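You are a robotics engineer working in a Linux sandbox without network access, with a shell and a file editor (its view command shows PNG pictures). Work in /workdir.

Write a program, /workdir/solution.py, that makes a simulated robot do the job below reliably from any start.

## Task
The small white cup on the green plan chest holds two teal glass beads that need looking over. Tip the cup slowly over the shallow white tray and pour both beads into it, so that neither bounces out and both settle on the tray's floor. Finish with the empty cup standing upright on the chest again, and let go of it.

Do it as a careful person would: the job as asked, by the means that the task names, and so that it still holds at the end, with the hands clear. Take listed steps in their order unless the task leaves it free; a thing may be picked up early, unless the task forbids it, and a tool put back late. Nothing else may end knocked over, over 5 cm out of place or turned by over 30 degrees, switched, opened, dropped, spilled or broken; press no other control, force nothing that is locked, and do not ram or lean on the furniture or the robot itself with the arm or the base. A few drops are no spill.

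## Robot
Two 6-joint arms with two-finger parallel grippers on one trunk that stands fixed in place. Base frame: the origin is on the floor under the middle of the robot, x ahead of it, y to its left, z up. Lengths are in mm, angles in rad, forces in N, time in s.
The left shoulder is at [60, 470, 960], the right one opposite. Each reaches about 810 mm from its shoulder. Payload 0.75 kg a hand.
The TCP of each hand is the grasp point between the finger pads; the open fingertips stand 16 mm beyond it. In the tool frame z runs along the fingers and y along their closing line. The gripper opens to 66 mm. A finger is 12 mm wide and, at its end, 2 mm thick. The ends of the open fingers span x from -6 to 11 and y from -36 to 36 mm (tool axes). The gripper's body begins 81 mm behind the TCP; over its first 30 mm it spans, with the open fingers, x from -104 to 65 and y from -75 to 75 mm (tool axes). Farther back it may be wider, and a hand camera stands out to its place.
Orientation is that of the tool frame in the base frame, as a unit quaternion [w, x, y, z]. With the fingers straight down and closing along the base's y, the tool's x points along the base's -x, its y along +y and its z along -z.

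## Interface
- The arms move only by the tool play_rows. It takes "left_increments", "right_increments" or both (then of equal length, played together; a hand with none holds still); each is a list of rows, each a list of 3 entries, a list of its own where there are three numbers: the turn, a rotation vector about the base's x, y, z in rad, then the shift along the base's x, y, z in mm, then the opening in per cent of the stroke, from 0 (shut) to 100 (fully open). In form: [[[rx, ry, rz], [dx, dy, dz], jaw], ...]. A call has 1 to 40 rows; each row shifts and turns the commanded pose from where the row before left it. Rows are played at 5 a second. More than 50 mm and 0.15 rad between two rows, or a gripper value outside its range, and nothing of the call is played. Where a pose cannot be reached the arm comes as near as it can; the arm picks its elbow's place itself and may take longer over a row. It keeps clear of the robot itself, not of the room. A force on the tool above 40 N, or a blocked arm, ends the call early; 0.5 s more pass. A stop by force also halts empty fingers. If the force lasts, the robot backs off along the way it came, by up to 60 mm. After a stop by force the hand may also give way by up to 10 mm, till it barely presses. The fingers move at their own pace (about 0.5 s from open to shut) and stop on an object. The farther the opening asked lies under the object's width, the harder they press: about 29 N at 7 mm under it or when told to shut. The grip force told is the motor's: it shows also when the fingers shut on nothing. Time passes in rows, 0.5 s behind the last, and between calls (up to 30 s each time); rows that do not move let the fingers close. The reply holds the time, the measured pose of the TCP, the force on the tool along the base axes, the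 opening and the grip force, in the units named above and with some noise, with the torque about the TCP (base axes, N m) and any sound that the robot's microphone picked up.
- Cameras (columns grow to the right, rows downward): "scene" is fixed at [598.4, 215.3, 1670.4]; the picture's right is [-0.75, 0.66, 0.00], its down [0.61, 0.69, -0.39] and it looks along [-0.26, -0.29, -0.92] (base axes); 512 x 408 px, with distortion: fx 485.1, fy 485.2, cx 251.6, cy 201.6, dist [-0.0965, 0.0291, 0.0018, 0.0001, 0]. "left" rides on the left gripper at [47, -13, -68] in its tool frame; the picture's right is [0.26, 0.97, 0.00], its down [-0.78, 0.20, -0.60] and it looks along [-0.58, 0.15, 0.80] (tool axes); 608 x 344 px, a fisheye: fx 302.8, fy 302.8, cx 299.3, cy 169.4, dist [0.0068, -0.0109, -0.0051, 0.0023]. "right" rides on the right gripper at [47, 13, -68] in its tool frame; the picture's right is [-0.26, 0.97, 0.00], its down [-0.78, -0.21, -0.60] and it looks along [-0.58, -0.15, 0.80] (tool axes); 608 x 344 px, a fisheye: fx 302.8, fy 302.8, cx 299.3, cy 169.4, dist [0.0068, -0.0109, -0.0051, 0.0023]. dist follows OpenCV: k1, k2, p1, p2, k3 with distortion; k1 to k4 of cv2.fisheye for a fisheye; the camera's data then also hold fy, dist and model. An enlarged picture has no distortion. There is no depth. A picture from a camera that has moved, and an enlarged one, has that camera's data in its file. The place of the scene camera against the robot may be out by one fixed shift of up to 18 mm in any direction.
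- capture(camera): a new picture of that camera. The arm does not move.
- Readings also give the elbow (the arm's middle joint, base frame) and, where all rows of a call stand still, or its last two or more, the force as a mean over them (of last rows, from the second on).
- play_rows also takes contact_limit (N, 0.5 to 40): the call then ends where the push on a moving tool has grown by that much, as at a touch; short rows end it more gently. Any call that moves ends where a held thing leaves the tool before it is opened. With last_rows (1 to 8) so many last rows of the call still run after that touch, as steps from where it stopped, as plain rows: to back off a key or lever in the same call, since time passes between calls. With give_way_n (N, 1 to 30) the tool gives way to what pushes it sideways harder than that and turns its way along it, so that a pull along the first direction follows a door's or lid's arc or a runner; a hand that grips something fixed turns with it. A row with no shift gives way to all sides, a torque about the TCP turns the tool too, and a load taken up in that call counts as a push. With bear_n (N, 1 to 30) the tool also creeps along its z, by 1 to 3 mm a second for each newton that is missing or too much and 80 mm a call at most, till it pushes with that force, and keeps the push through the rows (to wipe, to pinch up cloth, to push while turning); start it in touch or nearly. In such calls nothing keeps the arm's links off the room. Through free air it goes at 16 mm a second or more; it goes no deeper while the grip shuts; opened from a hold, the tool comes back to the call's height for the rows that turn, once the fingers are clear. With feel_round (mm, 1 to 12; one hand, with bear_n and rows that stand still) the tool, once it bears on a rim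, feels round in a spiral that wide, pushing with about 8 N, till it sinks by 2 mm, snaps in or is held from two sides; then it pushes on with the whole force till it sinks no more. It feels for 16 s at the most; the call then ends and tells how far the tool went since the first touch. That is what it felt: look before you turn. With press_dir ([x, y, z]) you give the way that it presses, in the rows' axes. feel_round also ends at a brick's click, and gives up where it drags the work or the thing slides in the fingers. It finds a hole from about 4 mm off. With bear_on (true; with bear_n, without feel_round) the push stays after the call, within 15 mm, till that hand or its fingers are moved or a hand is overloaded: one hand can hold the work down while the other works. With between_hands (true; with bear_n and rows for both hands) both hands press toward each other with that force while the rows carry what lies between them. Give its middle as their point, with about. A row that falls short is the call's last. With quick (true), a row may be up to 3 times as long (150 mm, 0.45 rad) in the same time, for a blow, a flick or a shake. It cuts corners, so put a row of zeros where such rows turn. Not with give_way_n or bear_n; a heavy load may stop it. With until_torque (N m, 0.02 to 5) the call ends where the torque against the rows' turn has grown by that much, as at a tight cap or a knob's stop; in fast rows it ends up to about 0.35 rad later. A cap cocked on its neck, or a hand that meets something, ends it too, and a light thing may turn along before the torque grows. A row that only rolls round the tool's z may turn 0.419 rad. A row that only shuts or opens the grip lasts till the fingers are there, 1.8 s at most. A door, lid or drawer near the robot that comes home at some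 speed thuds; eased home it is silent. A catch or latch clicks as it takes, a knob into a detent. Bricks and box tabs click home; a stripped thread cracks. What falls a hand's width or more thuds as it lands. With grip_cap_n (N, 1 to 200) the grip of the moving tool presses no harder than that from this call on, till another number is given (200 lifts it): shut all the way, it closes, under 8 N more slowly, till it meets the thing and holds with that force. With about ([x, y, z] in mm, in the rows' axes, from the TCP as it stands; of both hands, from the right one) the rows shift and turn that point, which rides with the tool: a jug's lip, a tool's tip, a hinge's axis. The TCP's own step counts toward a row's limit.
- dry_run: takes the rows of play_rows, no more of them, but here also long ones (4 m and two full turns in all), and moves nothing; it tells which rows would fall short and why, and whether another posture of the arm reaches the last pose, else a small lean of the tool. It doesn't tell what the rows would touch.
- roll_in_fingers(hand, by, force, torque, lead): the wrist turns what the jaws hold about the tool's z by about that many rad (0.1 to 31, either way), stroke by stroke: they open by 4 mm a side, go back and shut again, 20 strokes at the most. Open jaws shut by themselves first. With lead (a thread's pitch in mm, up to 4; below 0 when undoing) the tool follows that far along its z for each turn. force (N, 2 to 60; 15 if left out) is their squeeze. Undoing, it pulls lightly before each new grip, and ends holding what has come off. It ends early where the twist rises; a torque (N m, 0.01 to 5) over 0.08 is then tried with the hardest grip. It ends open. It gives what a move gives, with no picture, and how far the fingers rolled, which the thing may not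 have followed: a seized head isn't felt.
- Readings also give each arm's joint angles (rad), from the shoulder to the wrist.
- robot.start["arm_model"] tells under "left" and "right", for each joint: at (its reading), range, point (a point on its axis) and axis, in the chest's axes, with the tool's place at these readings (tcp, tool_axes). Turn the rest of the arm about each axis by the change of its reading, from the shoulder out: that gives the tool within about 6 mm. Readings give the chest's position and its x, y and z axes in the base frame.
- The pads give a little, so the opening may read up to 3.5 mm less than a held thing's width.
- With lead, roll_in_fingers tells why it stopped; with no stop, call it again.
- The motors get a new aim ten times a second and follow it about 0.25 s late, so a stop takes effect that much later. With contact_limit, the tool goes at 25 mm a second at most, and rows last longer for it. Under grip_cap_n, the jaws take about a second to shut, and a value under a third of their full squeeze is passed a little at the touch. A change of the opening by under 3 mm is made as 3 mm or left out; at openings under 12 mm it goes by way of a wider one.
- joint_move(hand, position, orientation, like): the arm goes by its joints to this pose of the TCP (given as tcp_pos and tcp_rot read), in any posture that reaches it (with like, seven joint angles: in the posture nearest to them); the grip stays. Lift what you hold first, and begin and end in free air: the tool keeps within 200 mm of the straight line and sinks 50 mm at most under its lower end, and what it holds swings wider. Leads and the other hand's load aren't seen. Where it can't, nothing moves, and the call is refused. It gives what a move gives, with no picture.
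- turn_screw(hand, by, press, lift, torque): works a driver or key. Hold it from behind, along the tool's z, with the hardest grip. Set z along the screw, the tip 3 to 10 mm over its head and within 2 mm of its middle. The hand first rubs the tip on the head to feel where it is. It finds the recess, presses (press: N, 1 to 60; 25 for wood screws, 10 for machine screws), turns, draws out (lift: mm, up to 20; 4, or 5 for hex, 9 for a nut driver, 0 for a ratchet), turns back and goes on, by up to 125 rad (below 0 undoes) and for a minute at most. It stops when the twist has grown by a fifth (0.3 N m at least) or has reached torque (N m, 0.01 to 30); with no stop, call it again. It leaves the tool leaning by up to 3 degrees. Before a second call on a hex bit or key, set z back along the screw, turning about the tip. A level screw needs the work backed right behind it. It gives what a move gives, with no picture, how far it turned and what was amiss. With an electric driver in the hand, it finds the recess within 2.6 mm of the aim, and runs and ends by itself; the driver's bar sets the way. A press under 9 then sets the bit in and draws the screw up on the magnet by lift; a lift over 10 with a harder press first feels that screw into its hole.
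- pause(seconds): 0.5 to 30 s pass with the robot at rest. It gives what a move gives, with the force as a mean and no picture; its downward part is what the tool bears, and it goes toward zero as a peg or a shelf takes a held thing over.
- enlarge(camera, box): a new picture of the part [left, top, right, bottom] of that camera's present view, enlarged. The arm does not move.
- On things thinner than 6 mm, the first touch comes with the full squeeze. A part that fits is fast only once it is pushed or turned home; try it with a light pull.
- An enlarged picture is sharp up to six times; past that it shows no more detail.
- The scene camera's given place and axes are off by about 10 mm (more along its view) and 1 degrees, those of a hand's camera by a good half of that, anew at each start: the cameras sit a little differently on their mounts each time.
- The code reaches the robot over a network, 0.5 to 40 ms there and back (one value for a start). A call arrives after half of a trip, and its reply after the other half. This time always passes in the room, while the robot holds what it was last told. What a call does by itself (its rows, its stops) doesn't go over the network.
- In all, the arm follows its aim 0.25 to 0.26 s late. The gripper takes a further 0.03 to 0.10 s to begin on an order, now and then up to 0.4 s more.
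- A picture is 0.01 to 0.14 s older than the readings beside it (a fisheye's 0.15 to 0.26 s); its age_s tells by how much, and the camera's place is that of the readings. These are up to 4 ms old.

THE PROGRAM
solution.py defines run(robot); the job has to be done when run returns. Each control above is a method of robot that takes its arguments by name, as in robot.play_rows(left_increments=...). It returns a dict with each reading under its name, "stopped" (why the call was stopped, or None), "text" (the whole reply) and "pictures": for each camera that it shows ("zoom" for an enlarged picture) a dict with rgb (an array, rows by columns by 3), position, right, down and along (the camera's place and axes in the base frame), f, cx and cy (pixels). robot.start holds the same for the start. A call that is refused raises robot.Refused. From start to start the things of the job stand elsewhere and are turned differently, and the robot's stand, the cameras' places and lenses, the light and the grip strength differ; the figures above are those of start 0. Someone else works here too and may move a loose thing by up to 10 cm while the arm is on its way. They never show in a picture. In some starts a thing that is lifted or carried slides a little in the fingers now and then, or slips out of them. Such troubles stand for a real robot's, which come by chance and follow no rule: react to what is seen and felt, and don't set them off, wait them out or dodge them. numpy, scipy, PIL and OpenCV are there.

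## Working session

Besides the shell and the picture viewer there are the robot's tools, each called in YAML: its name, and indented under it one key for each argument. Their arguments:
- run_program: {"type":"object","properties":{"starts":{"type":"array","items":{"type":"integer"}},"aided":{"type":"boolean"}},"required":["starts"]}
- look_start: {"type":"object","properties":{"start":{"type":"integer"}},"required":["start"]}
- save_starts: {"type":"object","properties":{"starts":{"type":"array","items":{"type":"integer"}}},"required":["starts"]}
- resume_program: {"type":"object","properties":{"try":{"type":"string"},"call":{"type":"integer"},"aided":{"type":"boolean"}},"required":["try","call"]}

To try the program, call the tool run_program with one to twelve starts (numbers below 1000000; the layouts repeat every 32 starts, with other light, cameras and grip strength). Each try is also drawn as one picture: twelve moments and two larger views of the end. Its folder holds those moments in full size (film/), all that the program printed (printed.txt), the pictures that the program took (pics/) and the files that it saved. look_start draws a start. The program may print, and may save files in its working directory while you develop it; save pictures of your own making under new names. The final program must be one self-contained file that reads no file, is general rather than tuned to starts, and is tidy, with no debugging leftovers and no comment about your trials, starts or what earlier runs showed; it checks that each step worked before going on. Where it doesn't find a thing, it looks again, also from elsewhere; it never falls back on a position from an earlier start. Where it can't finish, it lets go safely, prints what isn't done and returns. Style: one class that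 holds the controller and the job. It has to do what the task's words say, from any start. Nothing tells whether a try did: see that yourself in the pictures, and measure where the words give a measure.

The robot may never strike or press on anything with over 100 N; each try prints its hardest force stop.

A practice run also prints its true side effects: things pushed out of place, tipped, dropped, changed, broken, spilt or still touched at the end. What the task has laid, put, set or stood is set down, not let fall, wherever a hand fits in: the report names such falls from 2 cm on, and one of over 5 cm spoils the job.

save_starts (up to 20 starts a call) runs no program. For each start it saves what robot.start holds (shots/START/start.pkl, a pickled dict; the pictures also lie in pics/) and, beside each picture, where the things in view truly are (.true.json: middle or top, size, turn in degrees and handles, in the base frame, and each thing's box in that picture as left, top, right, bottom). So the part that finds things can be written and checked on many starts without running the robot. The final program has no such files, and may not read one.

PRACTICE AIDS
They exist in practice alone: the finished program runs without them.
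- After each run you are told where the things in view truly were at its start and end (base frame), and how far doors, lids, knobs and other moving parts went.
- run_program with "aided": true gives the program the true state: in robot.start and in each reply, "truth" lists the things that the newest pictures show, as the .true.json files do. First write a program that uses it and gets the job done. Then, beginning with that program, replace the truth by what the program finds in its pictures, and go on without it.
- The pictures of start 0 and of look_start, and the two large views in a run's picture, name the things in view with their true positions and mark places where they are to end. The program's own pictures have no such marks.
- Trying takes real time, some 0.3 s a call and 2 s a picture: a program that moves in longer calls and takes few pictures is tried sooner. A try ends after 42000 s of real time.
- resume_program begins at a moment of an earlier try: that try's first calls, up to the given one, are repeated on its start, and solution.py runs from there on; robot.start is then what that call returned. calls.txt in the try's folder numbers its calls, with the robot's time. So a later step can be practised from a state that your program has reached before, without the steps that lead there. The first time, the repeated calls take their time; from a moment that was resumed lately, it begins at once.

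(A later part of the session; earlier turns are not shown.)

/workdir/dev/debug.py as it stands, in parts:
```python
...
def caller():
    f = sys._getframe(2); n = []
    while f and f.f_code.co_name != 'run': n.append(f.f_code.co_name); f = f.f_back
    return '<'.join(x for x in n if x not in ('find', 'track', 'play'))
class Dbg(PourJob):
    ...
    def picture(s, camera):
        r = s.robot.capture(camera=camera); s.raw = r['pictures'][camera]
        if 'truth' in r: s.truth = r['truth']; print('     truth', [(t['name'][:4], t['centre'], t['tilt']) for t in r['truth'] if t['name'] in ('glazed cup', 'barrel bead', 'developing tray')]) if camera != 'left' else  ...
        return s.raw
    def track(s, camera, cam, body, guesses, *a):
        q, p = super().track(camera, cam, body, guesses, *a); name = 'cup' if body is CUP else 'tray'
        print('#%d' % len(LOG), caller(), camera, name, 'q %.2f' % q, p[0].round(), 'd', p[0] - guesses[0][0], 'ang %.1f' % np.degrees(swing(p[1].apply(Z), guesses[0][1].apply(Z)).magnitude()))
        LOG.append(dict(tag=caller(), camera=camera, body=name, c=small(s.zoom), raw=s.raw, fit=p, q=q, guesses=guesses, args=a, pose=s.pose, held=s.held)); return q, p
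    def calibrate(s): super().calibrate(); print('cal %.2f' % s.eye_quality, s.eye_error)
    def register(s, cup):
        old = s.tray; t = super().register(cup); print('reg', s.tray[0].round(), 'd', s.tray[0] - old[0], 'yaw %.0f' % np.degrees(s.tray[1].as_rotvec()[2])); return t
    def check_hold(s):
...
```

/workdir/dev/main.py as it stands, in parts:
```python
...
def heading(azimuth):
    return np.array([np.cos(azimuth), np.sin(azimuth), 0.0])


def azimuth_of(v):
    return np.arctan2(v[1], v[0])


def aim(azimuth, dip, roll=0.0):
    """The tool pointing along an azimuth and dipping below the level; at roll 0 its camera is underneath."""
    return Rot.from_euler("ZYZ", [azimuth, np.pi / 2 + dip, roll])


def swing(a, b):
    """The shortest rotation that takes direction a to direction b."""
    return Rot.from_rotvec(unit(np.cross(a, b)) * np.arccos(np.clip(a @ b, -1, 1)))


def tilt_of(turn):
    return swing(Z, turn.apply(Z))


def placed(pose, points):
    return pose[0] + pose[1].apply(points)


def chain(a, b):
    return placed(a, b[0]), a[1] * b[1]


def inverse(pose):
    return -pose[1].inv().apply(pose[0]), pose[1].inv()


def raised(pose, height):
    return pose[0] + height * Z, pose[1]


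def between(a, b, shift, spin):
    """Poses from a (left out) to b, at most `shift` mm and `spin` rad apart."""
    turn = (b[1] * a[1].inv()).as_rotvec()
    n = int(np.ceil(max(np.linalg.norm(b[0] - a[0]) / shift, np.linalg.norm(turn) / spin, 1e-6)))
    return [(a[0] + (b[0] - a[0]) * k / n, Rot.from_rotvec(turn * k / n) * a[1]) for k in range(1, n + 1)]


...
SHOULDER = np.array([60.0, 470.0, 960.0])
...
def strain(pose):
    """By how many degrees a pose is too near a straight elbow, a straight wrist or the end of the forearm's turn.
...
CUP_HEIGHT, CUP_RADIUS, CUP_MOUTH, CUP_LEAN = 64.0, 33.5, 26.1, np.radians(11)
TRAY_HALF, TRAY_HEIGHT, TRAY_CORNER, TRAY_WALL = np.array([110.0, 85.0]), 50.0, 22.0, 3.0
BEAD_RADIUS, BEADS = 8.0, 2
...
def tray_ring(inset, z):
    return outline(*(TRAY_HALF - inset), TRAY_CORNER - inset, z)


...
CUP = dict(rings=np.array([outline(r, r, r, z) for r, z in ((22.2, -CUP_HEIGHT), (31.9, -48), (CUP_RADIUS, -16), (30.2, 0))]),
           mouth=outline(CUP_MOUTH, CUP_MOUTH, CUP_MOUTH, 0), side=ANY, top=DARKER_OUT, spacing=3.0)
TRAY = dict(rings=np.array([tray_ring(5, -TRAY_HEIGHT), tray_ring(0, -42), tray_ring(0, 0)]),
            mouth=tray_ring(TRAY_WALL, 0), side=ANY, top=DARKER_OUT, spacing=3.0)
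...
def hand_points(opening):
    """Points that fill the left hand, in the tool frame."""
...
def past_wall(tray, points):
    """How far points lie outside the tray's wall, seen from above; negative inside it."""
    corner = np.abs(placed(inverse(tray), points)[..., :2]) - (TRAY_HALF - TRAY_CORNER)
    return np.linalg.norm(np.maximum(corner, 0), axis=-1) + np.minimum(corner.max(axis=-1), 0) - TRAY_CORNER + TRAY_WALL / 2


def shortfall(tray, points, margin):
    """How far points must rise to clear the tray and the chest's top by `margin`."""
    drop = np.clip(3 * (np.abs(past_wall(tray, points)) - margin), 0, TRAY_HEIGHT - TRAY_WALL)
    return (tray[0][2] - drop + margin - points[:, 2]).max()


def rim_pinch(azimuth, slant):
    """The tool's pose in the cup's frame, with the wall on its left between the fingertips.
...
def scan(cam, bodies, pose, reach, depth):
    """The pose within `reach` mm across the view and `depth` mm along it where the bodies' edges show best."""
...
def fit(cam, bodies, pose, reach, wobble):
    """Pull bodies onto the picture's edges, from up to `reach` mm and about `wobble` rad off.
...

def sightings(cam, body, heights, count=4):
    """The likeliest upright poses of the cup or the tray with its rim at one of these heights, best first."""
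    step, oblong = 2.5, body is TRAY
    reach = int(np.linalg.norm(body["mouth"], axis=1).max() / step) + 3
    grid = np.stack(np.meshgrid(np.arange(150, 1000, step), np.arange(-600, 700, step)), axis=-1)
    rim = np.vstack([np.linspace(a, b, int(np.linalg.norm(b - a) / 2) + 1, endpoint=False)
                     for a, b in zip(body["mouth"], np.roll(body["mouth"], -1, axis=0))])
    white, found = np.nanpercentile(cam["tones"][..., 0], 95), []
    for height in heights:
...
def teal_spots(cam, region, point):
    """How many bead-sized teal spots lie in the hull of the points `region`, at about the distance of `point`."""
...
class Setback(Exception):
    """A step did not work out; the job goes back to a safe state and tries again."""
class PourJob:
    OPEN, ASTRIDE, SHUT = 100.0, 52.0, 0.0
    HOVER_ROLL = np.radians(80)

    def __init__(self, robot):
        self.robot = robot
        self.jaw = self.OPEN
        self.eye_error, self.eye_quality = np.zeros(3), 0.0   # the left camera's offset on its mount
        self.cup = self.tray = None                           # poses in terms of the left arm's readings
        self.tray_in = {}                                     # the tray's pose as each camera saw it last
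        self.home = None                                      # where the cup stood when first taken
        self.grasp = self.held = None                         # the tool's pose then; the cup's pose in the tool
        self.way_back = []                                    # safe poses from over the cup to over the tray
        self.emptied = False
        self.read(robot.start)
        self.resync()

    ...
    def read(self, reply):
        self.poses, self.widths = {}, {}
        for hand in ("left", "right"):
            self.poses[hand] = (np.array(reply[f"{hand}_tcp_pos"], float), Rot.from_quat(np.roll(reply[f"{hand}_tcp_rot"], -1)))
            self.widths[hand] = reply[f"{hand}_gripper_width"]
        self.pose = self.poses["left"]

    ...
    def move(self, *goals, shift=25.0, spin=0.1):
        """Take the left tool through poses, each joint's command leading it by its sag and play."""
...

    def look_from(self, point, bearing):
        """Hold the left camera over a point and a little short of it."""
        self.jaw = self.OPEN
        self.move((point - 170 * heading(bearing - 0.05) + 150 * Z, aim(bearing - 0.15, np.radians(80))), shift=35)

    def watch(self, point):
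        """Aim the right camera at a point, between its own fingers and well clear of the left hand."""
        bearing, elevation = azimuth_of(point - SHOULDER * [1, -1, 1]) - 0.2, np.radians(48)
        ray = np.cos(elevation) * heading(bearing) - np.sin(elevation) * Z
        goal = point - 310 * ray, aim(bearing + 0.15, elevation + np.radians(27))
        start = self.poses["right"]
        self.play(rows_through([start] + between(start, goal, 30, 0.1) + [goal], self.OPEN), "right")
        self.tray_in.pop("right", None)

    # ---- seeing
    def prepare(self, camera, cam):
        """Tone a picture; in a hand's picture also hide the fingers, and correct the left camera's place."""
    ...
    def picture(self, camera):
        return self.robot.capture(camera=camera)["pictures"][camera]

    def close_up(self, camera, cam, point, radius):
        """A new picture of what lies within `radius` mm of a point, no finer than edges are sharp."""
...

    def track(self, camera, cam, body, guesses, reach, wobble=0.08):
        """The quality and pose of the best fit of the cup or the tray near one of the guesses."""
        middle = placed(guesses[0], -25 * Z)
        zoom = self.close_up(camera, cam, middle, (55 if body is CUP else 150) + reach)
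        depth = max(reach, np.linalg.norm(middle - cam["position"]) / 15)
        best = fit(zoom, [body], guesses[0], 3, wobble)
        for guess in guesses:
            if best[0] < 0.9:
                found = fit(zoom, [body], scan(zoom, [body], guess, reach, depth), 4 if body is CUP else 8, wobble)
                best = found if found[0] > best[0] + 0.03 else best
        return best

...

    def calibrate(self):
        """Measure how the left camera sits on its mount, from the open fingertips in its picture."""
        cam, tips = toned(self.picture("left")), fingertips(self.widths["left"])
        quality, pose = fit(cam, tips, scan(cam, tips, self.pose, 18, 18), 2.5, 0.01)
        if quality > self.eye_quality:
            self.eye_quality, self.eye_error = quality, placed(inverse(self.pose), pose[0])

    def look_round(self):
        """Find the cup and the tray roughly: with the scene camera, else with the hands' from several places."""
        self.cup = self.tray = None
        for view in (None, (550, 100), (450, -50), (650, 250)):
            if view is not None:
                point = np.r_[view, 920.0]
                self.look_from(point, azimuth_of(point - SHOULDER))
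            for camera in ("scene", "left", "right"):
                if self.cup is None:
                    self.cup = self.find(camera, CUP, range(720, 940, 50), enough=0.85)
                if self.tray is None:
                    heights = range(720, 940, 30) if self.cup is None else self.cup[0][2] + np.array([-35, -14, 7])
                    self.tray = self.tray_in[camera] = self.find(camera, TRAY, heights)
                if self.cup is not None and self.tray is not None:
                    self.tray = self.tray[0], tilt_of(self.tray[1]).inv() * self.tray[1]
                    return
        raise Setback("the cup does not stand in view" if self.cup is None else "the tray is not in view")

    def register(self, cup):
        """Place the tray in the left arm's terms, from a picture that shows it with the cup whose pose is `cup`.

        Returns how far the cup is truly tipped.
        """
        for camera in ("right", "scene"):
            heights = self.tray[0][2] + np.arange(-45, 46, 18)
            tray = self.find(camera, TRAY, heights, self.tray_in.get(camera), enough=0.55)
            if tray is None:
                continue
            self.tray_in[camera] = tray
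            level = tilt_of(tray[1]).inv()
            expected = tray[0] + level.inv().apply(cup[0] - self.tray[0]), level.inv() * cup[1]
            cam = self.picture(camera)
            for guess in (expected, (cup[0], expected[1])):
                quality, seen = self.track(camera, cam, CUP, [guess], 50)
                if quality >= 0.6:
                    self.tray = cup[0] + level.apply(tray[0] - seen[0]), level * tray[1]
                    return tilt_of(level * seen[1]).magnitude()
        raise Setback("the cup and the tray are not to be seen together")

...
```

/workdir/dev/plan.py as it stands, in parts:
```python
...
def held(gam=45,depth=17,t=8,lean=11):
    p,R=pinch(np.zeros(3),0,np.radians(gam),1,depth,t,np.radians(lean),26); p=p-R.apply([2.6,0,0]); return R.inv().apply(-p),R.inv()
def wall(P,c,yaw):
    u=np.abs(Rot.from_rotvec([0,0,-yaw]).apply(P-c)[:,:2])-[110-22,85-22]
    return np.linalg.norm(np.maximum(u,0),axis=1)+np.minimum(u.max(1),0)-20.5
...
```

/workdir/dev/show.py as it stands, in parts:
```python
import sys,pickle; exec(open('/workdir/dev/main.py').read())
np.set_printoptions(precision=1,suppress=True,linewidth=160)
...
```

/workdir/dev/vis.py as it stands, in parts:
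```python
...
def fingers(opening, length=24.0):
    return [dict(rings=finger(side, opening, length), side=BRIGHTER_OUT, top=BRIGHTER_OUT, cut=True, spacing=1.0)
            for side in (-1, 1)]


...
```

View /workdir/dev/m.png

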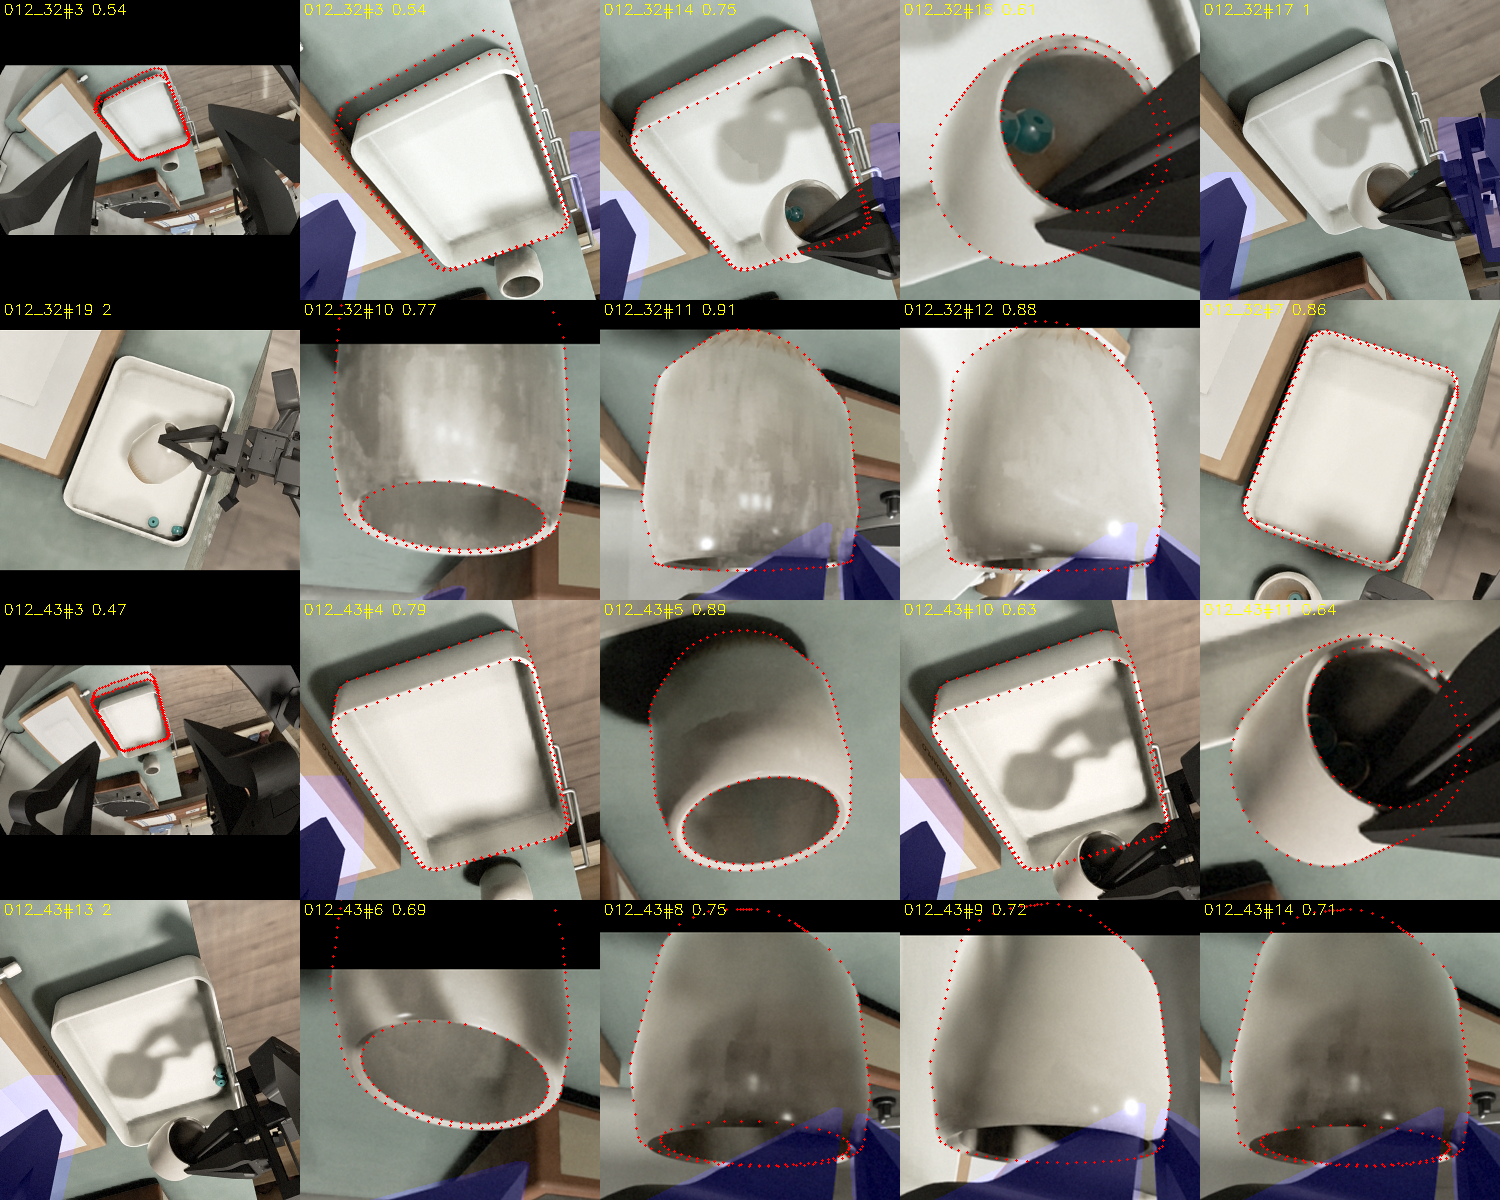

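```bash
cd /workdir; python - <<'E'
s=open('dev/main.py').read()
a=s.index("    def track(self"); b=s.index("    def calibrate(self")
s=s[:a]+'''    def track(self, camera, cam, body, guesses, reach, wobble):
        """The quality and pose of the best fit of the cup or the tray near one of the guesses."""
        middle = placed(guesses[0], -25 * Z)
        zoom = self.close_up(camera, cam, middle, (55 if body is CUP else 150) + reach)
        return best_fit(zoom, body, guesses, reach, wobble)

    def find(self, camera, body, heights, guess=None, reach=15, enough=0.7):
        """The pose of the standing cup or the tray in a camera's terms: near a guess, else anywhere; or None."""
        cam, wobble = self.picture(camera), [0.02, 0.02, 0.1] if camera == "scene" else 0.08
        best = 0.0, None
        if guess is not None:
            best = self.track(camera, cam, body, [guess], reach, wobble)
        if best[0] < enough:
            for guess in sightings(self.prepare(camera, cam), body, heights):
                best = max(best, self.track(camera, cam, body, [guess], 30, wobble), key=lambda found: found[0])
                if best[0] > enough + 0.1:
                    break
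        return best[1] if best[0] >= enough and tilt_of(best[1][1]).magnitude() < 0.25 else None

    def find_tray(self, camera, enough):
        tray = self.find(camera, TRAY, self.tray[0][2] + np.arange(-45, 46, 18), self.tray_in.get(camera), enough=enough)
        if tray is not None:
            self.tray_in[camera] = tray
        return tray

'''+s[b:]
s=s.replace('''def sightings(cam''','''def best_fit(cam, body, guesses, reach, wobble):
    """The quality and pose of the best fit of a body within `reach` mm of one of the guesses."""
    depth = max(reach, np.linalg.norm(guesses[0][0] - cam["position"]) / 15)
    pull = 4 if body is CUP else 8
    best = fit(cam, [body], guesses[0], 3, wobble)
    for guess in guesses + [None]:
        if best[0] < 0.9:
            found = fit(cam, [body], scan(cam, [body], guess or best[1], reach, depth), pull, wobble)
            best = found if found[0] > best[0] + 0.02 else best
    return best


def sightings(cam''')
a=s.index("    def register(self")
s=s[:a]+'''    def register(self, cup, enough):
        """Place the tray in the left arm's terms, from a camera that shows it with the cup, whose pose is given."""
        for camera in ("right", "scene"):
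            tray = self.find_tray(camera, enough)
            if tray is None:
                continue
            level, cam = tilt_of(tray[1]).inv(), self.picture(camera)
            for place in (tray[0] + level.inv().apply(cup[0] - self.tray[0]), cup[0]):
                quality, seen = self.track(camera, cam, CUP, [(place, level.inv() * cup[1])], 50, 0.08)
                if quality >= enough:
                    self.tray = cup[0] + level.apply(tray[0] - seen[0]), level * tray[1]
                    return
        raise Setback("the cup and the tray are not to be seen together")

    def see_cup(self, reach, enough):
        """Measure the standing cup with the left camera; returns how far it is from where it was taken to be."""
        cup = self.find("left", CUP, self.cup[0][2] + np.array([-20, 0, 20]), self.cup, reach, enough)
        if cup is None:
            raise Setback("the cup does not stand where it was")
        shift, self.cup = cup[0] - self.cup[0], (cup[0], tilt_of(cup[1]))
        return shift

    def check_hold(self):
        """Make sure that the cup is in the fingers, and measure how it sits there."""
        if self.widths["left"] < 2.5:
            raise Setback("the cup is not in the fingers")
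        slid = [chain((8 * Z, Rot.from_rotvec(angle * Y)), (self.held[0] - 8 * Z, self.held[1])) for angle in (0, 0.2, -0.2)]
        quality, cup = self.track("left", self.picture("left"), CUP, [chain(self.pose, held) for held in slid], 14, 0.15)
        if quality >= 0.6:
            self.held = chain(inverse(self.pose), cup)

    def count_beads(self, camera):
        """How many beads this camera sees on the tray's floor."""
        tray = self.find_tray(camera, 0.65)
        if tray is None:
            return 0
        zoom = self.close_up(camera, self.picture(camera), placed(tray, -25 * Z), 160)
        floor = np.vstack([tray_ring(2 * TRAY_WALL, z) for z in (TRAY_WALL - TRAY_HEIGHT, 20 - TRAY_HEIGHT)])
        return teal_spots(zoom, placed(tray, floor), placed(tray, -40 * Z))

    # ---- planning

    def choose_pinch(self):
        """The pinch, in the cup's frame, that strains the arm least and keeps the hand off the tray."""
        bearing, points = azimuth_of(self.cup[0] - SHOULDER), hand_points(36)

        def pinch(option):
            return rim_pinch(bearing + np.radians(option[0]), np.radians(option[1]))

        def cost(option):
            overlap = shortfall(self.tray, self.cup[0] + placed(pinch(option), points), 8)
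            return strain(chain(self.cup, pinch(option))) + 2 * max(overlap, 0) + 0.5 * abs(option[1] - 48) + 0.1 * abs(option[0] - 8)

        return pinch(min(((offset, slant) for offset in range(0, 41, 4) for slant in range(30, 59, 2)), key=cost))

    def beside_cup(self, pinch, over, back):
        """The pinch, drawn back. The arm's true tilt, which the cup's picture shows, is allowed for."""
        place, turn = drawn_back(chain(self.cup, pinch), over, back)
        return self.pose[0] + self.cup[1].inv().apply(place - self.pose[0]), turn

    def pour_poses(self, tilt):
        """Poses that roll the cup from its side to this tilt, each as low as the hand and the cup clear the tray.

        The hand points in over the wall that faces the arm, so that its body hangs outside the tray.
        """
        bearing = azimuth_of(self.tray[0] - SHOULDER)
        walls = [(self.tray[1].apply(sign * axis), half) for axis, half in zip((X, Y), TRAY_HALF) for sign in (-1, 1)]
        inward, half = max(walls, key=lambda wall: wall[0] @ heading(bearing + 0.15))
        place = self.tray[0] + (68 - half) * inward - 10 * np.cross(Z, inward)
        axis = self.held[1].apply(Z)
        dip, last = np.arccos(-axis[2]) + np.pi / 2 - tilt, -azimuth_of(axis) % (2 * np.pi)
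        azimuth = min(azimuth_of(inward) + np.radians(np.arange(0, 36, 2)), key=lambda a: strain((place + 70 * Z, aim(a, dip))))
        points = np.vstack([hand_points(self.widths["left"]), placed(self.held, CUP["rings"].reshape(-1, 3))])
        poses = [(place, aim(azimuth, dip, roll)) for roll in np.linspace(np.radians(80), last, 16)]
        return [raised(pose, shortfall(self.tray, placed(pose, points), 12)) for pose in poses]

    # ---- the steps

    def survey(self):
        """Find the cup and the tray, and get both hands' cameras to look at them."""
        self.look_round()
        self.watch(self.tray[0])
        self.look_from(self.cup[0])
        if self.eye_quality < 0.9:
            self.calibrate()
        self.see_cup(50, 0.8)
        self.register(self.cup, 0.65)

    def pick_up(self):
        self.jaw = self.ASTRIDE
        pinch = self.choose_pinch()
        self.move(self.beside_cup(pinch, 18, 62))
        shift = self.see_cup(30, 0.62)
        if np.linalg.norm(shift) > 35:
            raise Setback("the cup has moved")
        self.tray = self.tray[0] + shift, self.tray[1]
        pinch = self.choose_pinch()
        self.move(self.beside_cup(pinch, 10, 50), shift=10)
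        if np.linalg.norm(self.see_cup(15, 0.62)) > 8:
            raise Setback("the cup has moved")
        goal = self.beside_cup(pinch, 0, 0)
        self.move(self.beside_cup(pinch, 9, 20), shift=8)
        self.move(goal, shift=5)
        if np.linalg.norm(goal[0] - self.pose[0]) > 2:
            self.move(goal, shift=5)
        if np.linalg.norm(goal[0] - self.pose[0]) > 5:
            raise Setback("the fingers did not get astride the wall")
        self.wait(6, self.SHUT)
        if not 2.5 < self.widths["left"] < 20:
            raise Setback("the fingers did not catch the wall")
        self.held = inverse(pinch)
        if self.home is None or past_wall(self.tray, self.cup[0]) > 0:
            self.home, self.grasp = (placed(self.pose, self.held[0]), self.cup[1]), self.pose
        self.move(raised(self.pose, 20), shift=5)
        self.move(raised(self.pose, 65), shift=12)
        self.check_hold()

    def carry_to_tray(self, tilt):
        """Carry the cup upright to over the tray, and there lay it on its side, which keeps the beads in."""
        place, turn = self.pour_poses(tilt)[0]
        hover = np.r_[place[:2], self.home[0][2] + 100], turn
        options = [(hover[0] - 15 * Z, Rot.from_rotvec(angle * Z) * self.pose[1]) for angle in np.radians(np.arange(-40, 41, 4))]
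        upright = min(options, key=lambda option: (option[1] * self.pose[1].inv()).magnitude() + sum(
            strain(pose) for pose in between(self.pose, option, 50, 1) + between(option, hover, 50, 0.15)))
        for pose in (upright, hover):
            self.move(pose, shift=15, spin=0.06)
            self.way_back.append(pose)
        self.wait(2)

    def tip(self, tilt):
        self.check_hold()
        before = self.tray[0]
        self.register(chain(self.pose, self.held), 0.55)
        if np.linalg.norm(self.tray[0] - before) > 60:
            raise Setback("the tray has moved")
        poses = self.pour_poses(tilt)
        self.way_back[-1] = raised(poses[0], 25)
        self.move(self.way_back[-1], poses[0], shift=8, spin=0.05)
        self.move(*poses[1:], shift=8, spin=0.05)
        self.wait(6)
        self.move(*poses[-2::-1], shift=15, spin=0.14)

    def pour(self):
        """Tip the cup over the tray; if that does not show both beads there, tip it once more and further."""
        while self.tilts and self.beads < BEADS:
            self.watch(self.tray[0])
            self.carry_to_tray(self.tilts[0])
            self.tip(self.tilts[0])
            self.tilts.pop(0)
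            self.retrace()
            self.check_beads(("right", "scene"))

    def check_beads(self, cameras):
        for camera in cameras:
            if self.beads < BEADS:
                self.beads = max(self.beads, self.count_beads(camera))

    def retrace(self):
        """Go back the way the hand came, to over the cup's place."""
        while self.way_back:
            self.move(self.way_back[-1], shift=15, spin=0.07)
            self.way_back.pop()
        self.move(raised(self.grasp, 75), shift=15)

    def set_down(self):
        """Lower the cup upright until the chest stops the soft arm, let go and look that it stands."""
        self.check_hold()
        turn = swing((self.grasp[1] * self.held[1]).apply(Z), self.home[1].apply(Z)) * self.grasp[1]
        rest = self.home[0] - turn.apply(self.held[0]), turn
        self.move(raised(rest, 12), shift=10)
        sag = self.sag.copy()
        for depth in (8, 16, 24):
            self.move(raised(rest, -depth), shift=2.5)
            if self.pose[0][2] > rest[0][2] - depth + 5:
                break
        self.sag = sag
        self.cup = placed(self.pose, self.held[0]), self.home[1]
        self.let_go()
        self.see_cup(15, 0.62)

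    def let_go(self):
        self.wait(4, max(self.jaw, self.ASTRIDE))
        self.held = None
        self.move(drawn_back(self.pose, 11, 18), drawn_back(self.pose, 14, 56), shift=6)

    def recover(self):
        """Get clear after a setback: with the cup to over its place, without it to where the camera sees about."""
        if self.held is None:
            self.let_go()
        else:
            self.move(raised(self.pose, 25), shift=8)
            self.retrace()
            if self.widths["left"] > 2.5:
                return
            self.held = None
        if self.cup is not None:
            self.look_from(self.cup[0])

    def work(self):
        if self.held is None:
            self.survey()
            if (self.beads >= BEADS or not self.tilts) and past_wall(self.tray, self.cup[0]) > 0:
                return
            self.pick_up()
        self.pour()
        self.set_down()

    def attempt(self, step):
        try:
            step()
        except (Setback, self.robot.Refused) as why:
            print("Setback:", why)
            return False
        return True

    def withdraw(self):
        self.look_from(self.cup[0])
        self.check_beads(("right", "scene"))
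        if self.beads < BEADS:
            self.look_from(self.tray[0] + 60 * Z)
            self.check_beads(("left",))

    def run(self):
        for _ in range(5):
            standing = self.attempt(self.work)
            if standing:
                break
            self.attempt(self.recover)
        if self.held is not None:
            standing = self.attempt(self.set_down)
        if self.held is not None:
            self.attempt(self.let_go)
        if self.cup is not None and self.tray is not None:
            self.attempt(self.withdraw)
        if self.beads < BEADS:
            print(f"Not done: {self.beads} of {BEADS} beads are seen in the tray.")
        if not standing:
            print("Not done: the cup is not seen standing on the chest.")
        if standing and self.beads >= BEADS:
            print("Done: both beads lie in the tray and the cup stands on the chest.")


def run(robot):
    PourJob(robot).run()
'''
s=s.replace('''    HOVER_ROLL = np.radians(80)
''','').replace('''        self.emptied = False
''','''        self.watched = None                                   # the point that the right camera is aimed at
        self.tilts = list(np.radians([130, 145]))             # how far each pour that is left tips the cup
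        self.beads = 0                                        # beads seen in the tray
''')
s=s.replace('''def between(a, b''','''def drawn_back(pose, over, back):
    """A pose of the tool, moved away from its camera's side and back along its fingers."""
    return placed(pose, [-over, 0, -back]), pose[1]


def between(a, b''')
s=s.replace('''    def look_from(self, point, bearing):
        """Hold the left camera over a point and a little short of it."""
        self.jaw = self.OPEN
''','''    def look_from(self, point):
        """Hold the left camera over a point and a little short of it."""
        self.jaw, bearing = self.OPEN, azimuth_of(point - SHOULDER)
''').replace('''                point = np.r_[view, 920.0]
                self.look_from(point, azimuth_of(point - SHOULDER))''','''                self.look_from(np.r_[view, 920.0])''')
s=s.replace('''        bearing, elevation = azimuth_of(point - SHOULDER * [1, -1, 1]) - 0.2''','''        if self.watched is not None and np.linalg.norm(point - self.watched) < 55:
            return
        bearing, elevation = azimuth_of(point - SHOULDER * [1, -1, 1]) - 0.2''').replace("goal = point - 310 * ray,","goal = point + 30 * Z - 310 * ray,").replace('''        self.tray_in.pop("right", None)
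''','''        self.watched, self.tray_in["right"] = point, None
''')
open('dev/main.py','w').write(s)
d=open('dev/debug.py').read()
d=d.replace("def register(s, cup):","def register(s, cup, e):").replace("super().register(cup)","super().register(cup, e)")
d=d.replace("    def calibrate(s)","""    def choose_pinch(s):
        p = super().choose_pinch(); z = p[1].apply(Z); print('pinch az %.0f slant %.0f' % (np.degrees(azimuth_of(z) - azimuth_of(s.cup[0] - SHOULDER)), np.degrees(np.arccos(-z[2] / np.cos(CUP_LEAN)))), 'overlap %.0f' % shortfall(s.tray, s.cup[0] + placed(p, hand_points(36)), 8)); return p
    def wait(s, rows, jaw=None):
        if 'truth' in s.robot.start and jaw is not None: s.picture('scene')
        super().wait(rows, jaw)
        if 'truth' in s.robot.start and (jaw is not None or rows == 6): print('wait', jaw, 'w', s.widths['left']); s.picture('scene')
    def calibrate(s)""").replace("x not in ('find', 'track', 'play')","x not in ('find', 'track', 'play', 'attempt', 'work', 'register', 'find_tray', 'check_beads')")
d=d.replace("if 'truth' in r: s.truth = r['truth']; print(","if 'truth' in r: s.truth = r['truth']\n        if 'truth' in r and sys._getframe(1).f_code.co_name in ('wait', 'register', 'count_beads'): print(").replace("pose=s.pose, held=s.held)","pose=s.pose, held=s.held, truth=getattr(s, 'truth', None), tray=s.tray)")
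open('dev/debug.py','w').write(d)
E
cat dev/main.py dev/debug.py > solution.py; python -m pyflakes dev/main.py 2>/dev/null; python dev/mock.py 3 2>&1 | tail -1; tail -3 /tmp/out.txt
```

```text
3 min [ 31.2   8.4   0.   64.2 -62.1  24.6 -11.2] max [50.4 47.9  0.  87.   2.  97.  61. ]
#76 beads left 0
Not done: 0 of 2 beads are seen in the tray.
Not done: the cup is not seen standing on the chest.
```

run_program:
  starts: [33,46,51,59,63,85,94,76]
  aided: true

```text
start 33: the program ran to its end; ended at 89 s after 62 calls; force stops 0; side effects: none; picture: runs/013_start33/film.png
truly, at the start (base frame, mm): glazed cup middle [629.0, 106.0, 808.0], turned 45.0 degrees; developing tray middle [491.0, -5.0, 801.0], turned -127.0 degrees; barrel bead middle [636.0, 112.0, 787.0], turned 45.0 degrees; barrel bead middle [623.0, 100.0, 787.0], turned 45.0 degrees; light box power switch middle [439.0, -213.0, 789.0], turned to -0.0 degrees (shut 0.0, open 50.0)
truly, at the end (base frame, mm): glazed cup middle [624.0, 97.0, 808.0], turned 57.0 degrees; developing tray middle [491.0, -5.0, 801.0], turned -127.0 degrees; barrel bead middle [494.0, -8.0, 785.0], turned -146.0 degrees; barrel bead middle [469.0, 0.0, 787.0], turned -30.0 degrees; light box power switch middle [439.0, -213.0, 789.0], turned to -0.0 degrees (shut 0.0, open 50.0); record player speed dial middle [806.0, 134.0, 857.0], turned to 0.0 degrees (shut 0.0, open 60.0); plan chest prints drawer middle [743.0, 63.0, 702.0], slid to 0.0 (shut 0.0, open 403.0); tracing sheet middle [608.0, -226.0, 812.0], turned 45.0 degrees; light box middle [608.0, -226.0, 793.0], turned -135.0 degrees
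truly, parts that move: light box power switch turns from 0 (shut) to 50 (open) degrees: -0 at the start, -0 to -0 on the way, -0 at the end; record player speed dial turns from 0 (shut) to 60 (open) degrees: 0 at the start, 0 to 0 on the way, 0 at the end; plan chest prints drawer slides from 0 (shut) to 403 (open) mm: 0 at the start, 0 to 0 on the way, 0 at the end; plan chest postcards drawer slides from 0 (shut) to 403 (open) mm: 0 at the start, 0 to 0 on the way, 0 at the end; record player cue lever turns from 0 (shut) to 50 (open) degrees: 0 at the start, 0 to 0 on the way, 0 at the end; record player tone arm turns from 0 (shut) to 32 (open) degrees: 0 at the start, 0 to 0 on the way, 0 at the end; record player platter turns from 0 (shut) to 360 (open) degrees: 0 at the start, 0 to 0 on the way, 0 at the end; plan chest paintings drawer slides from 0 (shut) to 403 (open) mm: 0 at the start, 0 to 0 on the way, 0 at the end

start 46: the program ran to its end; ended at 91 s after 64 calls; force stops 0; side effects: none; picture: runs/013_start46/film.png
truly, at the start (base frame, mm): glazed cup middle [629.0, 106.0, 808.0], turned 45.0 degrees; developing tray middle [450.0, -39.0, 801.0], turned -131.0 degrees; barrel bead middle [636.0, 112.0, 787.0], turned 45.0 degrees; barrel bead middle [623.0, 100.0, 787.0], turned 45.0 degrees; light box power switch middle [439.0, -213.0, 789.0], turned to -0.0 degrees (shut 0.0, open 50.0); tracing sheet middle [608.0, -226.0, 812.0], turned 45.0 degrees
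truly, at the end (base frame, mm): glazed cup middle [634.0, 107.0, 808.0], turned 46.0 degrees; developing tray middle [450.0, -39.0, 801.0], turned -131.0 degrees; barrel bead middle [472.0, -80.0, 787.0], turned 171.0 degrees; barrel bead middle [342.0, -58.0, 787.0], turned -80.0 degrees; light box power switch middle [439.0, -213.0, 789.0], turned to -0.0 degrees (shut 0.0, open 50.0); record player speed dial middle [806.0, 134.0, 857.0], turned to 0.0 degrees (shut 0.0, open 60.0); plan chest prints drawer middle [743.0, 63.0, 702.0], slid to 0.0 (shut 0.0, open 403.0); tracing sheet middle [608.0, -226.0, 812.0], turned 45.0 degrees
truly, parts that move: light box power switch turns from 0 (shut) to 50 (open) degrees: -0 at the start, -0 to -0 on the way, -0 at the end; record player speed dial turns from 0 (shut) to 60 (open) degrees: 0 at the start, 0 to 0 on the way, 0 at the end; plan chest prints drawer slides from 0 (shut) to 403 (open) mm: 0 at the start, 0 to 0 on the way, 0 at the end; plan chest postcards drawer slides from 0 (shut) to 403 (open) mm: 0 at the start, 0 to 0 on the way, 0 at the end; record player cue lever turns from 0 (shut) to 50 (open) degrees: 0 at the start, 0 to 0 on the way, 0 at the end; record player tone arm turns from 0 (shut) to 32 (open) degrees: 0 at the start, 0 to 0 on the way, 0 at the end; record player platter turns from 0 (shut) to 360 (open) degrees: 0 at the start, 0 to 0 on the way, 0 at the end; plan chest paintings drawer slides from 0 (shut) to 403 (open) mm: 0 at the start, 0 to 0 on the way, 0 at the end

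start 51: the program ran to its end; ended at 90 s after 66 calls; force stops 0; side effects: none; picture: runs/013_start51/film.png
truly, at the start (base frame, mm): glazed cup middle [629.0, 106.0, 808.0], turned 45.0 degrees; developing tray middle [467.0, -36.0, 801.0], turned 40.0 degrees; light box power switch middle [439.0, -213.0, 789.0], turned to -0.0 degrees (shut 0.0, open 50.0)
truly, at the end (base frame, mm): glazed cup middle [631.0, 106.0, 808.0], turned 49.0 degrees; developing tray middle [467.0, -36.0, 801.0], turned 40.0 degrees; barrel bead middle [461.0, 30.0, 785.0], turned 12.0 degrees; barrel bead middle [384.0, -17.0, 785.0], turned -103.0 degrees; light box power switch middle [439.0, -213.0, 789.0], turned to -0.0 degrees (shut 0.0, open 50.0); record player speed dial middle [806.0, 134.0, 857.0], turned to 0.0 degrees (shut 0.0, open 60.0); tracing sheet middle [608.0, -226.0, 812.0], turned 45.0 degrees; plan chest prints drawer middle [743.0, 63.0, 702.0], slid to 0.0 (shut 0.0, open 403.0); light box middle [608.0, -226.0, 793.0], turned -135.0 degrees
truly, parts that move: light box power switch turns from 0 (shut) to 50 (open) degrees: -0 at the start, -0 to -0 on the way, -0 at the end; record player speed dial turns from 0 (shut) to 60 (open) degrees: 0 at the start, 0 to 0 on the way, 0 at the end; plan chest prints drawer slides from 0 (shut) to 403 (open) mm: 0 at the start, 0 to 0 on the way, 0 at the end; plan chest postcards drawer slides from 0 (shut) to 403 (open) mm: 0 at the start, 0 to 0 on the way, 0 at the end; record player cue lever turns from 0 (shut) to 50 (open) degrees: 0 at the start, 0 to 0 on the way, 0 at the end; record player tone arm turns from 0 (shut) to 32 (open) degrees: 0 at the start, 0 to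 0 on the way, 0 at the end; record player platter turns from 0 (shut) to 360 (open) degrees: 0 at the start, 0 to 0 on the way, 0 at the end; plan chest paintings drawer slides from 0 (shut) to 403 (open) mm: 0 at the start, 0 to 0 on the way, 0 at the end

start 59: the program ran to its end; ended at 89 s after 67 calls; force stops 0; side effects: none; picture: runs/013_start59/film.png
truly, at the start (base frame, mm): glazed cup middle [629.0, 106.0, 808.0], turned 45.0 degrees; developing tray middle [445.0, -56.0, 801.0], turned -143.0 degrees; barrel bead middle [636.0, 112.0, 787.0], turned 45.0 degrees; barrel bead middle [623.0, 100.0, 787.0], turned 45.0 degrees; light box power switch middle [439.0, -213.0, 789.0], turned to -0.0 degrees (shut 0.0, open 50.0)
truly, at the end (base frame, mm): glazed cup middle [631.0, 105.0, 808.0], turned 44.0 degrees; developing tray middle [445.0, -56.0, 801.0], turned -143.0 degrees; barrel bead middle [389.0, -103.0, 787.0], turned 3.0 degrees; barrel bead middle [371.0, -25.0, 787.0], turned -69.0 degrees; record player speed dial middle [806.0, 134.0, 857.0], turned to 0.0 degrees (shut 0.0, open 60.0); light box power switch middle [439.0, -213.0, 789.0], turned to -0.0 degrees (shut 0.0, open 50.0); plan chest prints drawer middle [743.0, 63.0, 702.0], slid to 0.0 (shut 0.0, open 403.0); tracing sheet middle [608.0, -226.0, 812.0], turned 45.0 degrees; light box middle [608.0, -226.0, 793.0], turned -135.0 degrees
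truly, parts that move: light box power switch turns from 0 (shut) to 50 (open) degrees: -0 at the start, -0 to -0 on the way, -0 at the end; record player speed dial turns from 0 (shut) to 60 (open) degrees: 0 at the start, 0 to 0 on the way, 0 at the end; plan chest prints drawer slides from 0 (shut) to 403 (open) mm: 0 at the start, 0 to 0 on the way, 0 at the end; plan chest postcards drawer slides from 0 (shut) to 403 (open) mm: 0 at the start, 0 to 0 on the way, 0 at the end; record player cue lever turns from 0 (shut) to 50 (open) degrees: 0 at the start, 0 to 0 on the way, 0 at the end; record player tone arm turns from 0 (shut) to 32 (open) degrees: 0 at the start, 0 to 0 on the way, 0 at the end; plan chest paintings drawer slides from 0 (shut) to 403 (open) mm: 0 at the start, 0 to 0 on the way, 0 at the end; record player platter turns from 0 (shut) to 360 (open) degrees: 0 at the start, 0 to 0 on the way, 0 at the end

start 63: the program ran to its end; ended at 88 s after 62 calls; force stops 0; side effects: none; picture: runs/013_start63/film.png
truly, at the start (base frame, mm): glazed cup middle [629.0, 106.0, 808.0], turned 45.0 degrees; developing tray middle [477.0, -19.0, 801.0], turned 52.0 degrees; barrel bead middle [623.0, 100.0, 787.0], turned 45.0 degrees; light box power switch middle [439.0, -213.0, 789.0], turned to -0.0 degrees (shut 0.0, open 50.0)
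truly, at the end (base frame, mm): glazed cup middle [631.0, 106.0, 808.0], turned 55.0 degrees; developing tray middle [477.0, -19.0, 801.0], turned 52.0 degrees; barrel bead middle [500.0, -13.0, 785.0], turned 100.0 degrees; barrel bead middle [404.0, -23.0, 785.0], turned 121.0 degrees; light box power switch middle [439.0, -213.0, 789.0], turned to -0.0 degrees (shut 0.0, open 50.0); record player speed dial middle [806.0, 134.0, 857.0], turned to 0.0 degrees (shut 0.0, open 60.0); tracing sheet middle [608.0, -226.0, 812.0], turned 45.0 degrees; plan chest prints drawer middle [743.0, 63.0, 702.0], slid to 0.0 (shut 0.0, open 403.0); light box middle [608.0, -226.0, 793.0], turned -135.0 degrees
truly, parts that move: light box power switch turns from 0 (shut) to 50 (open) degrees: -0 at the start, -0 to -0 on the way, -0 at the end; record player speed dial turns from 0 (shut) to 60 (open) degrees: 0 at the start, 0 to 0 on the way, 0 at the end; plan chest prints drawer slides from 0 (shut) to 403 (open) mm: 0 at the start, 0 to 0 on the way, 0 at the end; plan chest postcards drawer slides from 0 (shut) to 403 (open) mm: 0 at the start, 0 to 0 on the way, 0 at the end; record player cue lever turns from 0 (shut) to 50 (open) degrees: 0 at the start, 0 to 0 on the way, 0 at the end; record player tone arm turns from 0 (shut) to 32 (open) degrees: 0 at the start, 0 to 0 on the way, 0 at the end; plan chest paintings drawer slides from 0 (shut) to 403 (open) mm: 0 at the start, 0 to 0 on the way, 0 at the end; record player platter turns from 0 (shut) to 360 (open) degrees: 0 at the start, 0 to 0 on the way, 0 at the end

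start 85: the program ran to its end; ended at 87 s after 64 calls; force stops 0; side effects: none; picture: runs/013_start85/film.png
truly, at the start (base frame, mm): glazed cup middle [629.0, 35.0, 808.0], turned 45.0 degrees; developing tray middle [462.0, -96.0, 801.0], turned 38.0 degrees; barrel bead middle [636.0, 42.0, 787.0], turned 45.0 degrees; barrel bead middle [623.0, 29.0, 787.0], turned 45.0 degrees; light box power switch middle [439.0, -283.0, 789.0], turned to -0.0 degrees (shut 0.0, open 50.0)
truly, at the end (base frame, mm): glazed cup middle [637.0, 34.0, 808.0], turned 61.0 degrees; developing tray middle [462.0, -96.0, 801.0], turned 38.0 degrees; barrel bead middle [452.0, -36.0, 787.0], turned 151.0 degrees; barrel bead middle [423.0, -114.0, 787.0], turned -148.0 degrees; record player speed dial middle [806.0, 63.0, 857.0], turned to 0.0 degrees (shut 0.0, open 60.0); light box power switch middle [439.0, -283.0, 789.0], turned to -0.0 degrees (shut 0.0, open 50.0); plan chest prints drawer middle [743.0, -8.0, 702.0], slid to 0.0 (shut 0.0, open 403.0); tracing sheet middle [608.0, -297.0, 812.0], turned 45.0 degrees; light box middle [608.0, -297.0, 793.0], turned -135.0 degrees
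truly, parts that move: light box power switch turns from 0 (shut) to 50 (open) degrees: -0 at the start, -0 to -0 on the way, -0 at the end; record player speed dial turns from 0 (shut) to 60 (open) degrees: 0 at the start, 0 to 0 on the way, 0 at the end; plan chest prints drawer slides from 0 (shut) to 403 (open) mm: 0 at the start, 0 to 0 on the way, 0 at the end; plan chest postcards drawer slides from 0 (shut) to 403 (open) mm: 0 at the start, 0 to 0 on the way, 0 at the end; record player cue lever turns from 0 (shut) to 50 (open) degrees: 0 at the start, 0 to 0 on the way, 0 at the end; record player tone arm turns from 0 (shut) to 32 (open) degrees: 0 at the start, 0 to 0 on the way, 0 at the end; plan chest paintings drawer slides from 0 (shut) to 403 (open) mm: 0 at the start, 0 to 0 on the way, 0 at the end; record player platter turns from 0 (shut) to 360 (open) degrees: 0 at the start, 0 to 0 on the way, 0 at the end

start 94: the program ran to its end; ended at 83 s after 64 calls; force stops 0; side effects: none; picture: runs/013_start94/film.png
truly, at the start (base frame, mm): glazed cup middle [629.0, 35.0, 808.0], turned 45.0 degrees; developing tray middle [468.0, -102.0, 801.0], turned -145.0 degrees; barrel bead middle [623.0, 29.0, 787.0], turned 45.0 degrees; light box power switch middle [439.0, -283.0, 789.0], turned to -0.0 degrees (shut 0.0, open 50.0); tracing sheet middle [608.0, -297.0, 812.0], turned 45.0 degrees; light box middle [608.0, -297.0, 793.0], turned -135.0 degrees
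truly, at the end (base frame, mm): glazed cup middle [631.0, 36.0, 808.0], turned 60.0 degrees; developing tray middle [468.0, -102.0, 801.0], turned -145.0 degrees; barrel bead middle [382.0, -73.0, 787.0], turned -149.0 degrees; barrel bead middle [434.0, -66.0, 787.0], turned -19.0 degrees; light box power switch middle [439.0, -283.0, 789.0], turned to -0.0 degrees (shut 0.0, open 50.0); record player speed dial middle [806.0, 64.0, 857.0], turned to 0.0 degrees (shut 0.0, open 60.0); plan chest prints drawer middle [743.0, -8.0, 702.0], slid to 0.0 (shut 0.0, open 403.0); tracing sheet middle [608.0, -297.0, 812.0], turned 45.0 degrees; light box middle [608.0, -297.0, 793.0], turned -135.0 degrees
truly, parts that move: light box power switch turns from 0 (shut) to 50 (open) degrees: -0 at the start, -0 to -0 on the way, -0 at the end; record player speed dial turns from 0 (shut) to 60 (open) degrees: 0 at the start, 0 to 0 on the way, 0 at the end; plan chest prints drawer slides from 0 (shut) to 403 (open) mm: 0 at the start, 0 to 0 on the way, 0 at the end; plan chest postcards drawer slides from 0 (shut) to 403 (open) mm: 0 at the start, 0 to 0 on the way, 0 at the end; record player cue lever turns from 0 (shut) to 50 (open) degrees: 0 at the start, 0 to 0 on the way, 0 at the end; record player tone arm turns from 0 (shut) to 32 (open) degrees: 0 at the start, 0 to 0 on the way, 0 at the end; plan chest paintings drawer slides from 0 (shut) to 403 (open) mm: 0 at the start, 0 to 0 on the way, 0 at the end; record player platter turns from 0 (shut) to 360 (open) degrees: 0 at the start, 0 to 0 on the way, 0 at the end

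start 76: the program ran to its end; ended at 89 s after 61 calls; force stops 0; side effects: none; picture: runs/013_start76/film.png
truly, at the start (base frame, mm): glazed cup middle [665.0, 141.0, 808.0], turned 45.0 degrees; developing tray middle [482.0, 1.0, 801.0], turned 49.0 degrees; barrel bead middle [658.0, 135.0, 787.0], turned 45.0 degrees; light box power switch middle [474.0, -177.0, 789.0], turned to -0.0 degrees (shut 0.0, open 50.0)
truly, at the end (base frame, mm): glazed cup middle [666.0, 140.0, 808.0], turned 57.0 degrees; developing tray middle [482.0, 1.0, 801.0], turned 49.0 degrees; barrel bead middle [426.0, 24.0, 787.0], turned -138.0 degrees; barrel bead middle [435.0, -21.0, 785.0], turned 3.0 degrees; light box power switch middle [474.0, -177.0, 789.0], turned to -0.0 degrees (shut 0.0, open 50.0); record player speed dial middle [841.0, 170.0, 857.0], turned to 0.0 degrees (shut 0.0, open 60.0); plan chest prints drawer middle [778.0, 98.0, 702.0], slid to 0.0 (shut 0.0, open 403.0); tracing sheet middle [643.0, -191.0, 812.0], turned 45.0 degrees
truly, parts that move: light box power switch turns from 0 (shut) to 50 (open) degrees: -0 at the start, -0 to -0 on the way, -0 at the end; record player speed dial turns from 0 (shut) to 60 (open) degrees: 0 at the start, 0 to 0 on the way, 0 at the end; plan chest prints drawer slides from 0 (shut) to 403 (open) mm: 0 at the start, 0 to 0 on the way, 0 at the end; plan chest postcards drawer slides from 0 (shut) to 403 (open) mm: 0 at the start, 0 to 0 on the way, 0 at the end; record player cue lever turns from 0 (shut) to 50 (open) degrees: 0 at the start, 0 to 0 on the way, 0 at the end; record player tone arm turns from 0 (shut) to 32 (open) degrees: 0 at the start, 0 to 0 on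 the way, 0 at the end; plan chest paintings drawer slides from 0 (shut) to 403 (open) mm: 0 at the start, 0 to 0 on the way, 0 at the end; record player platter turns from 0 (shut) to 360 (open) degrees: 0 at the start, 0 to 0 on the way, 0 at the end
```

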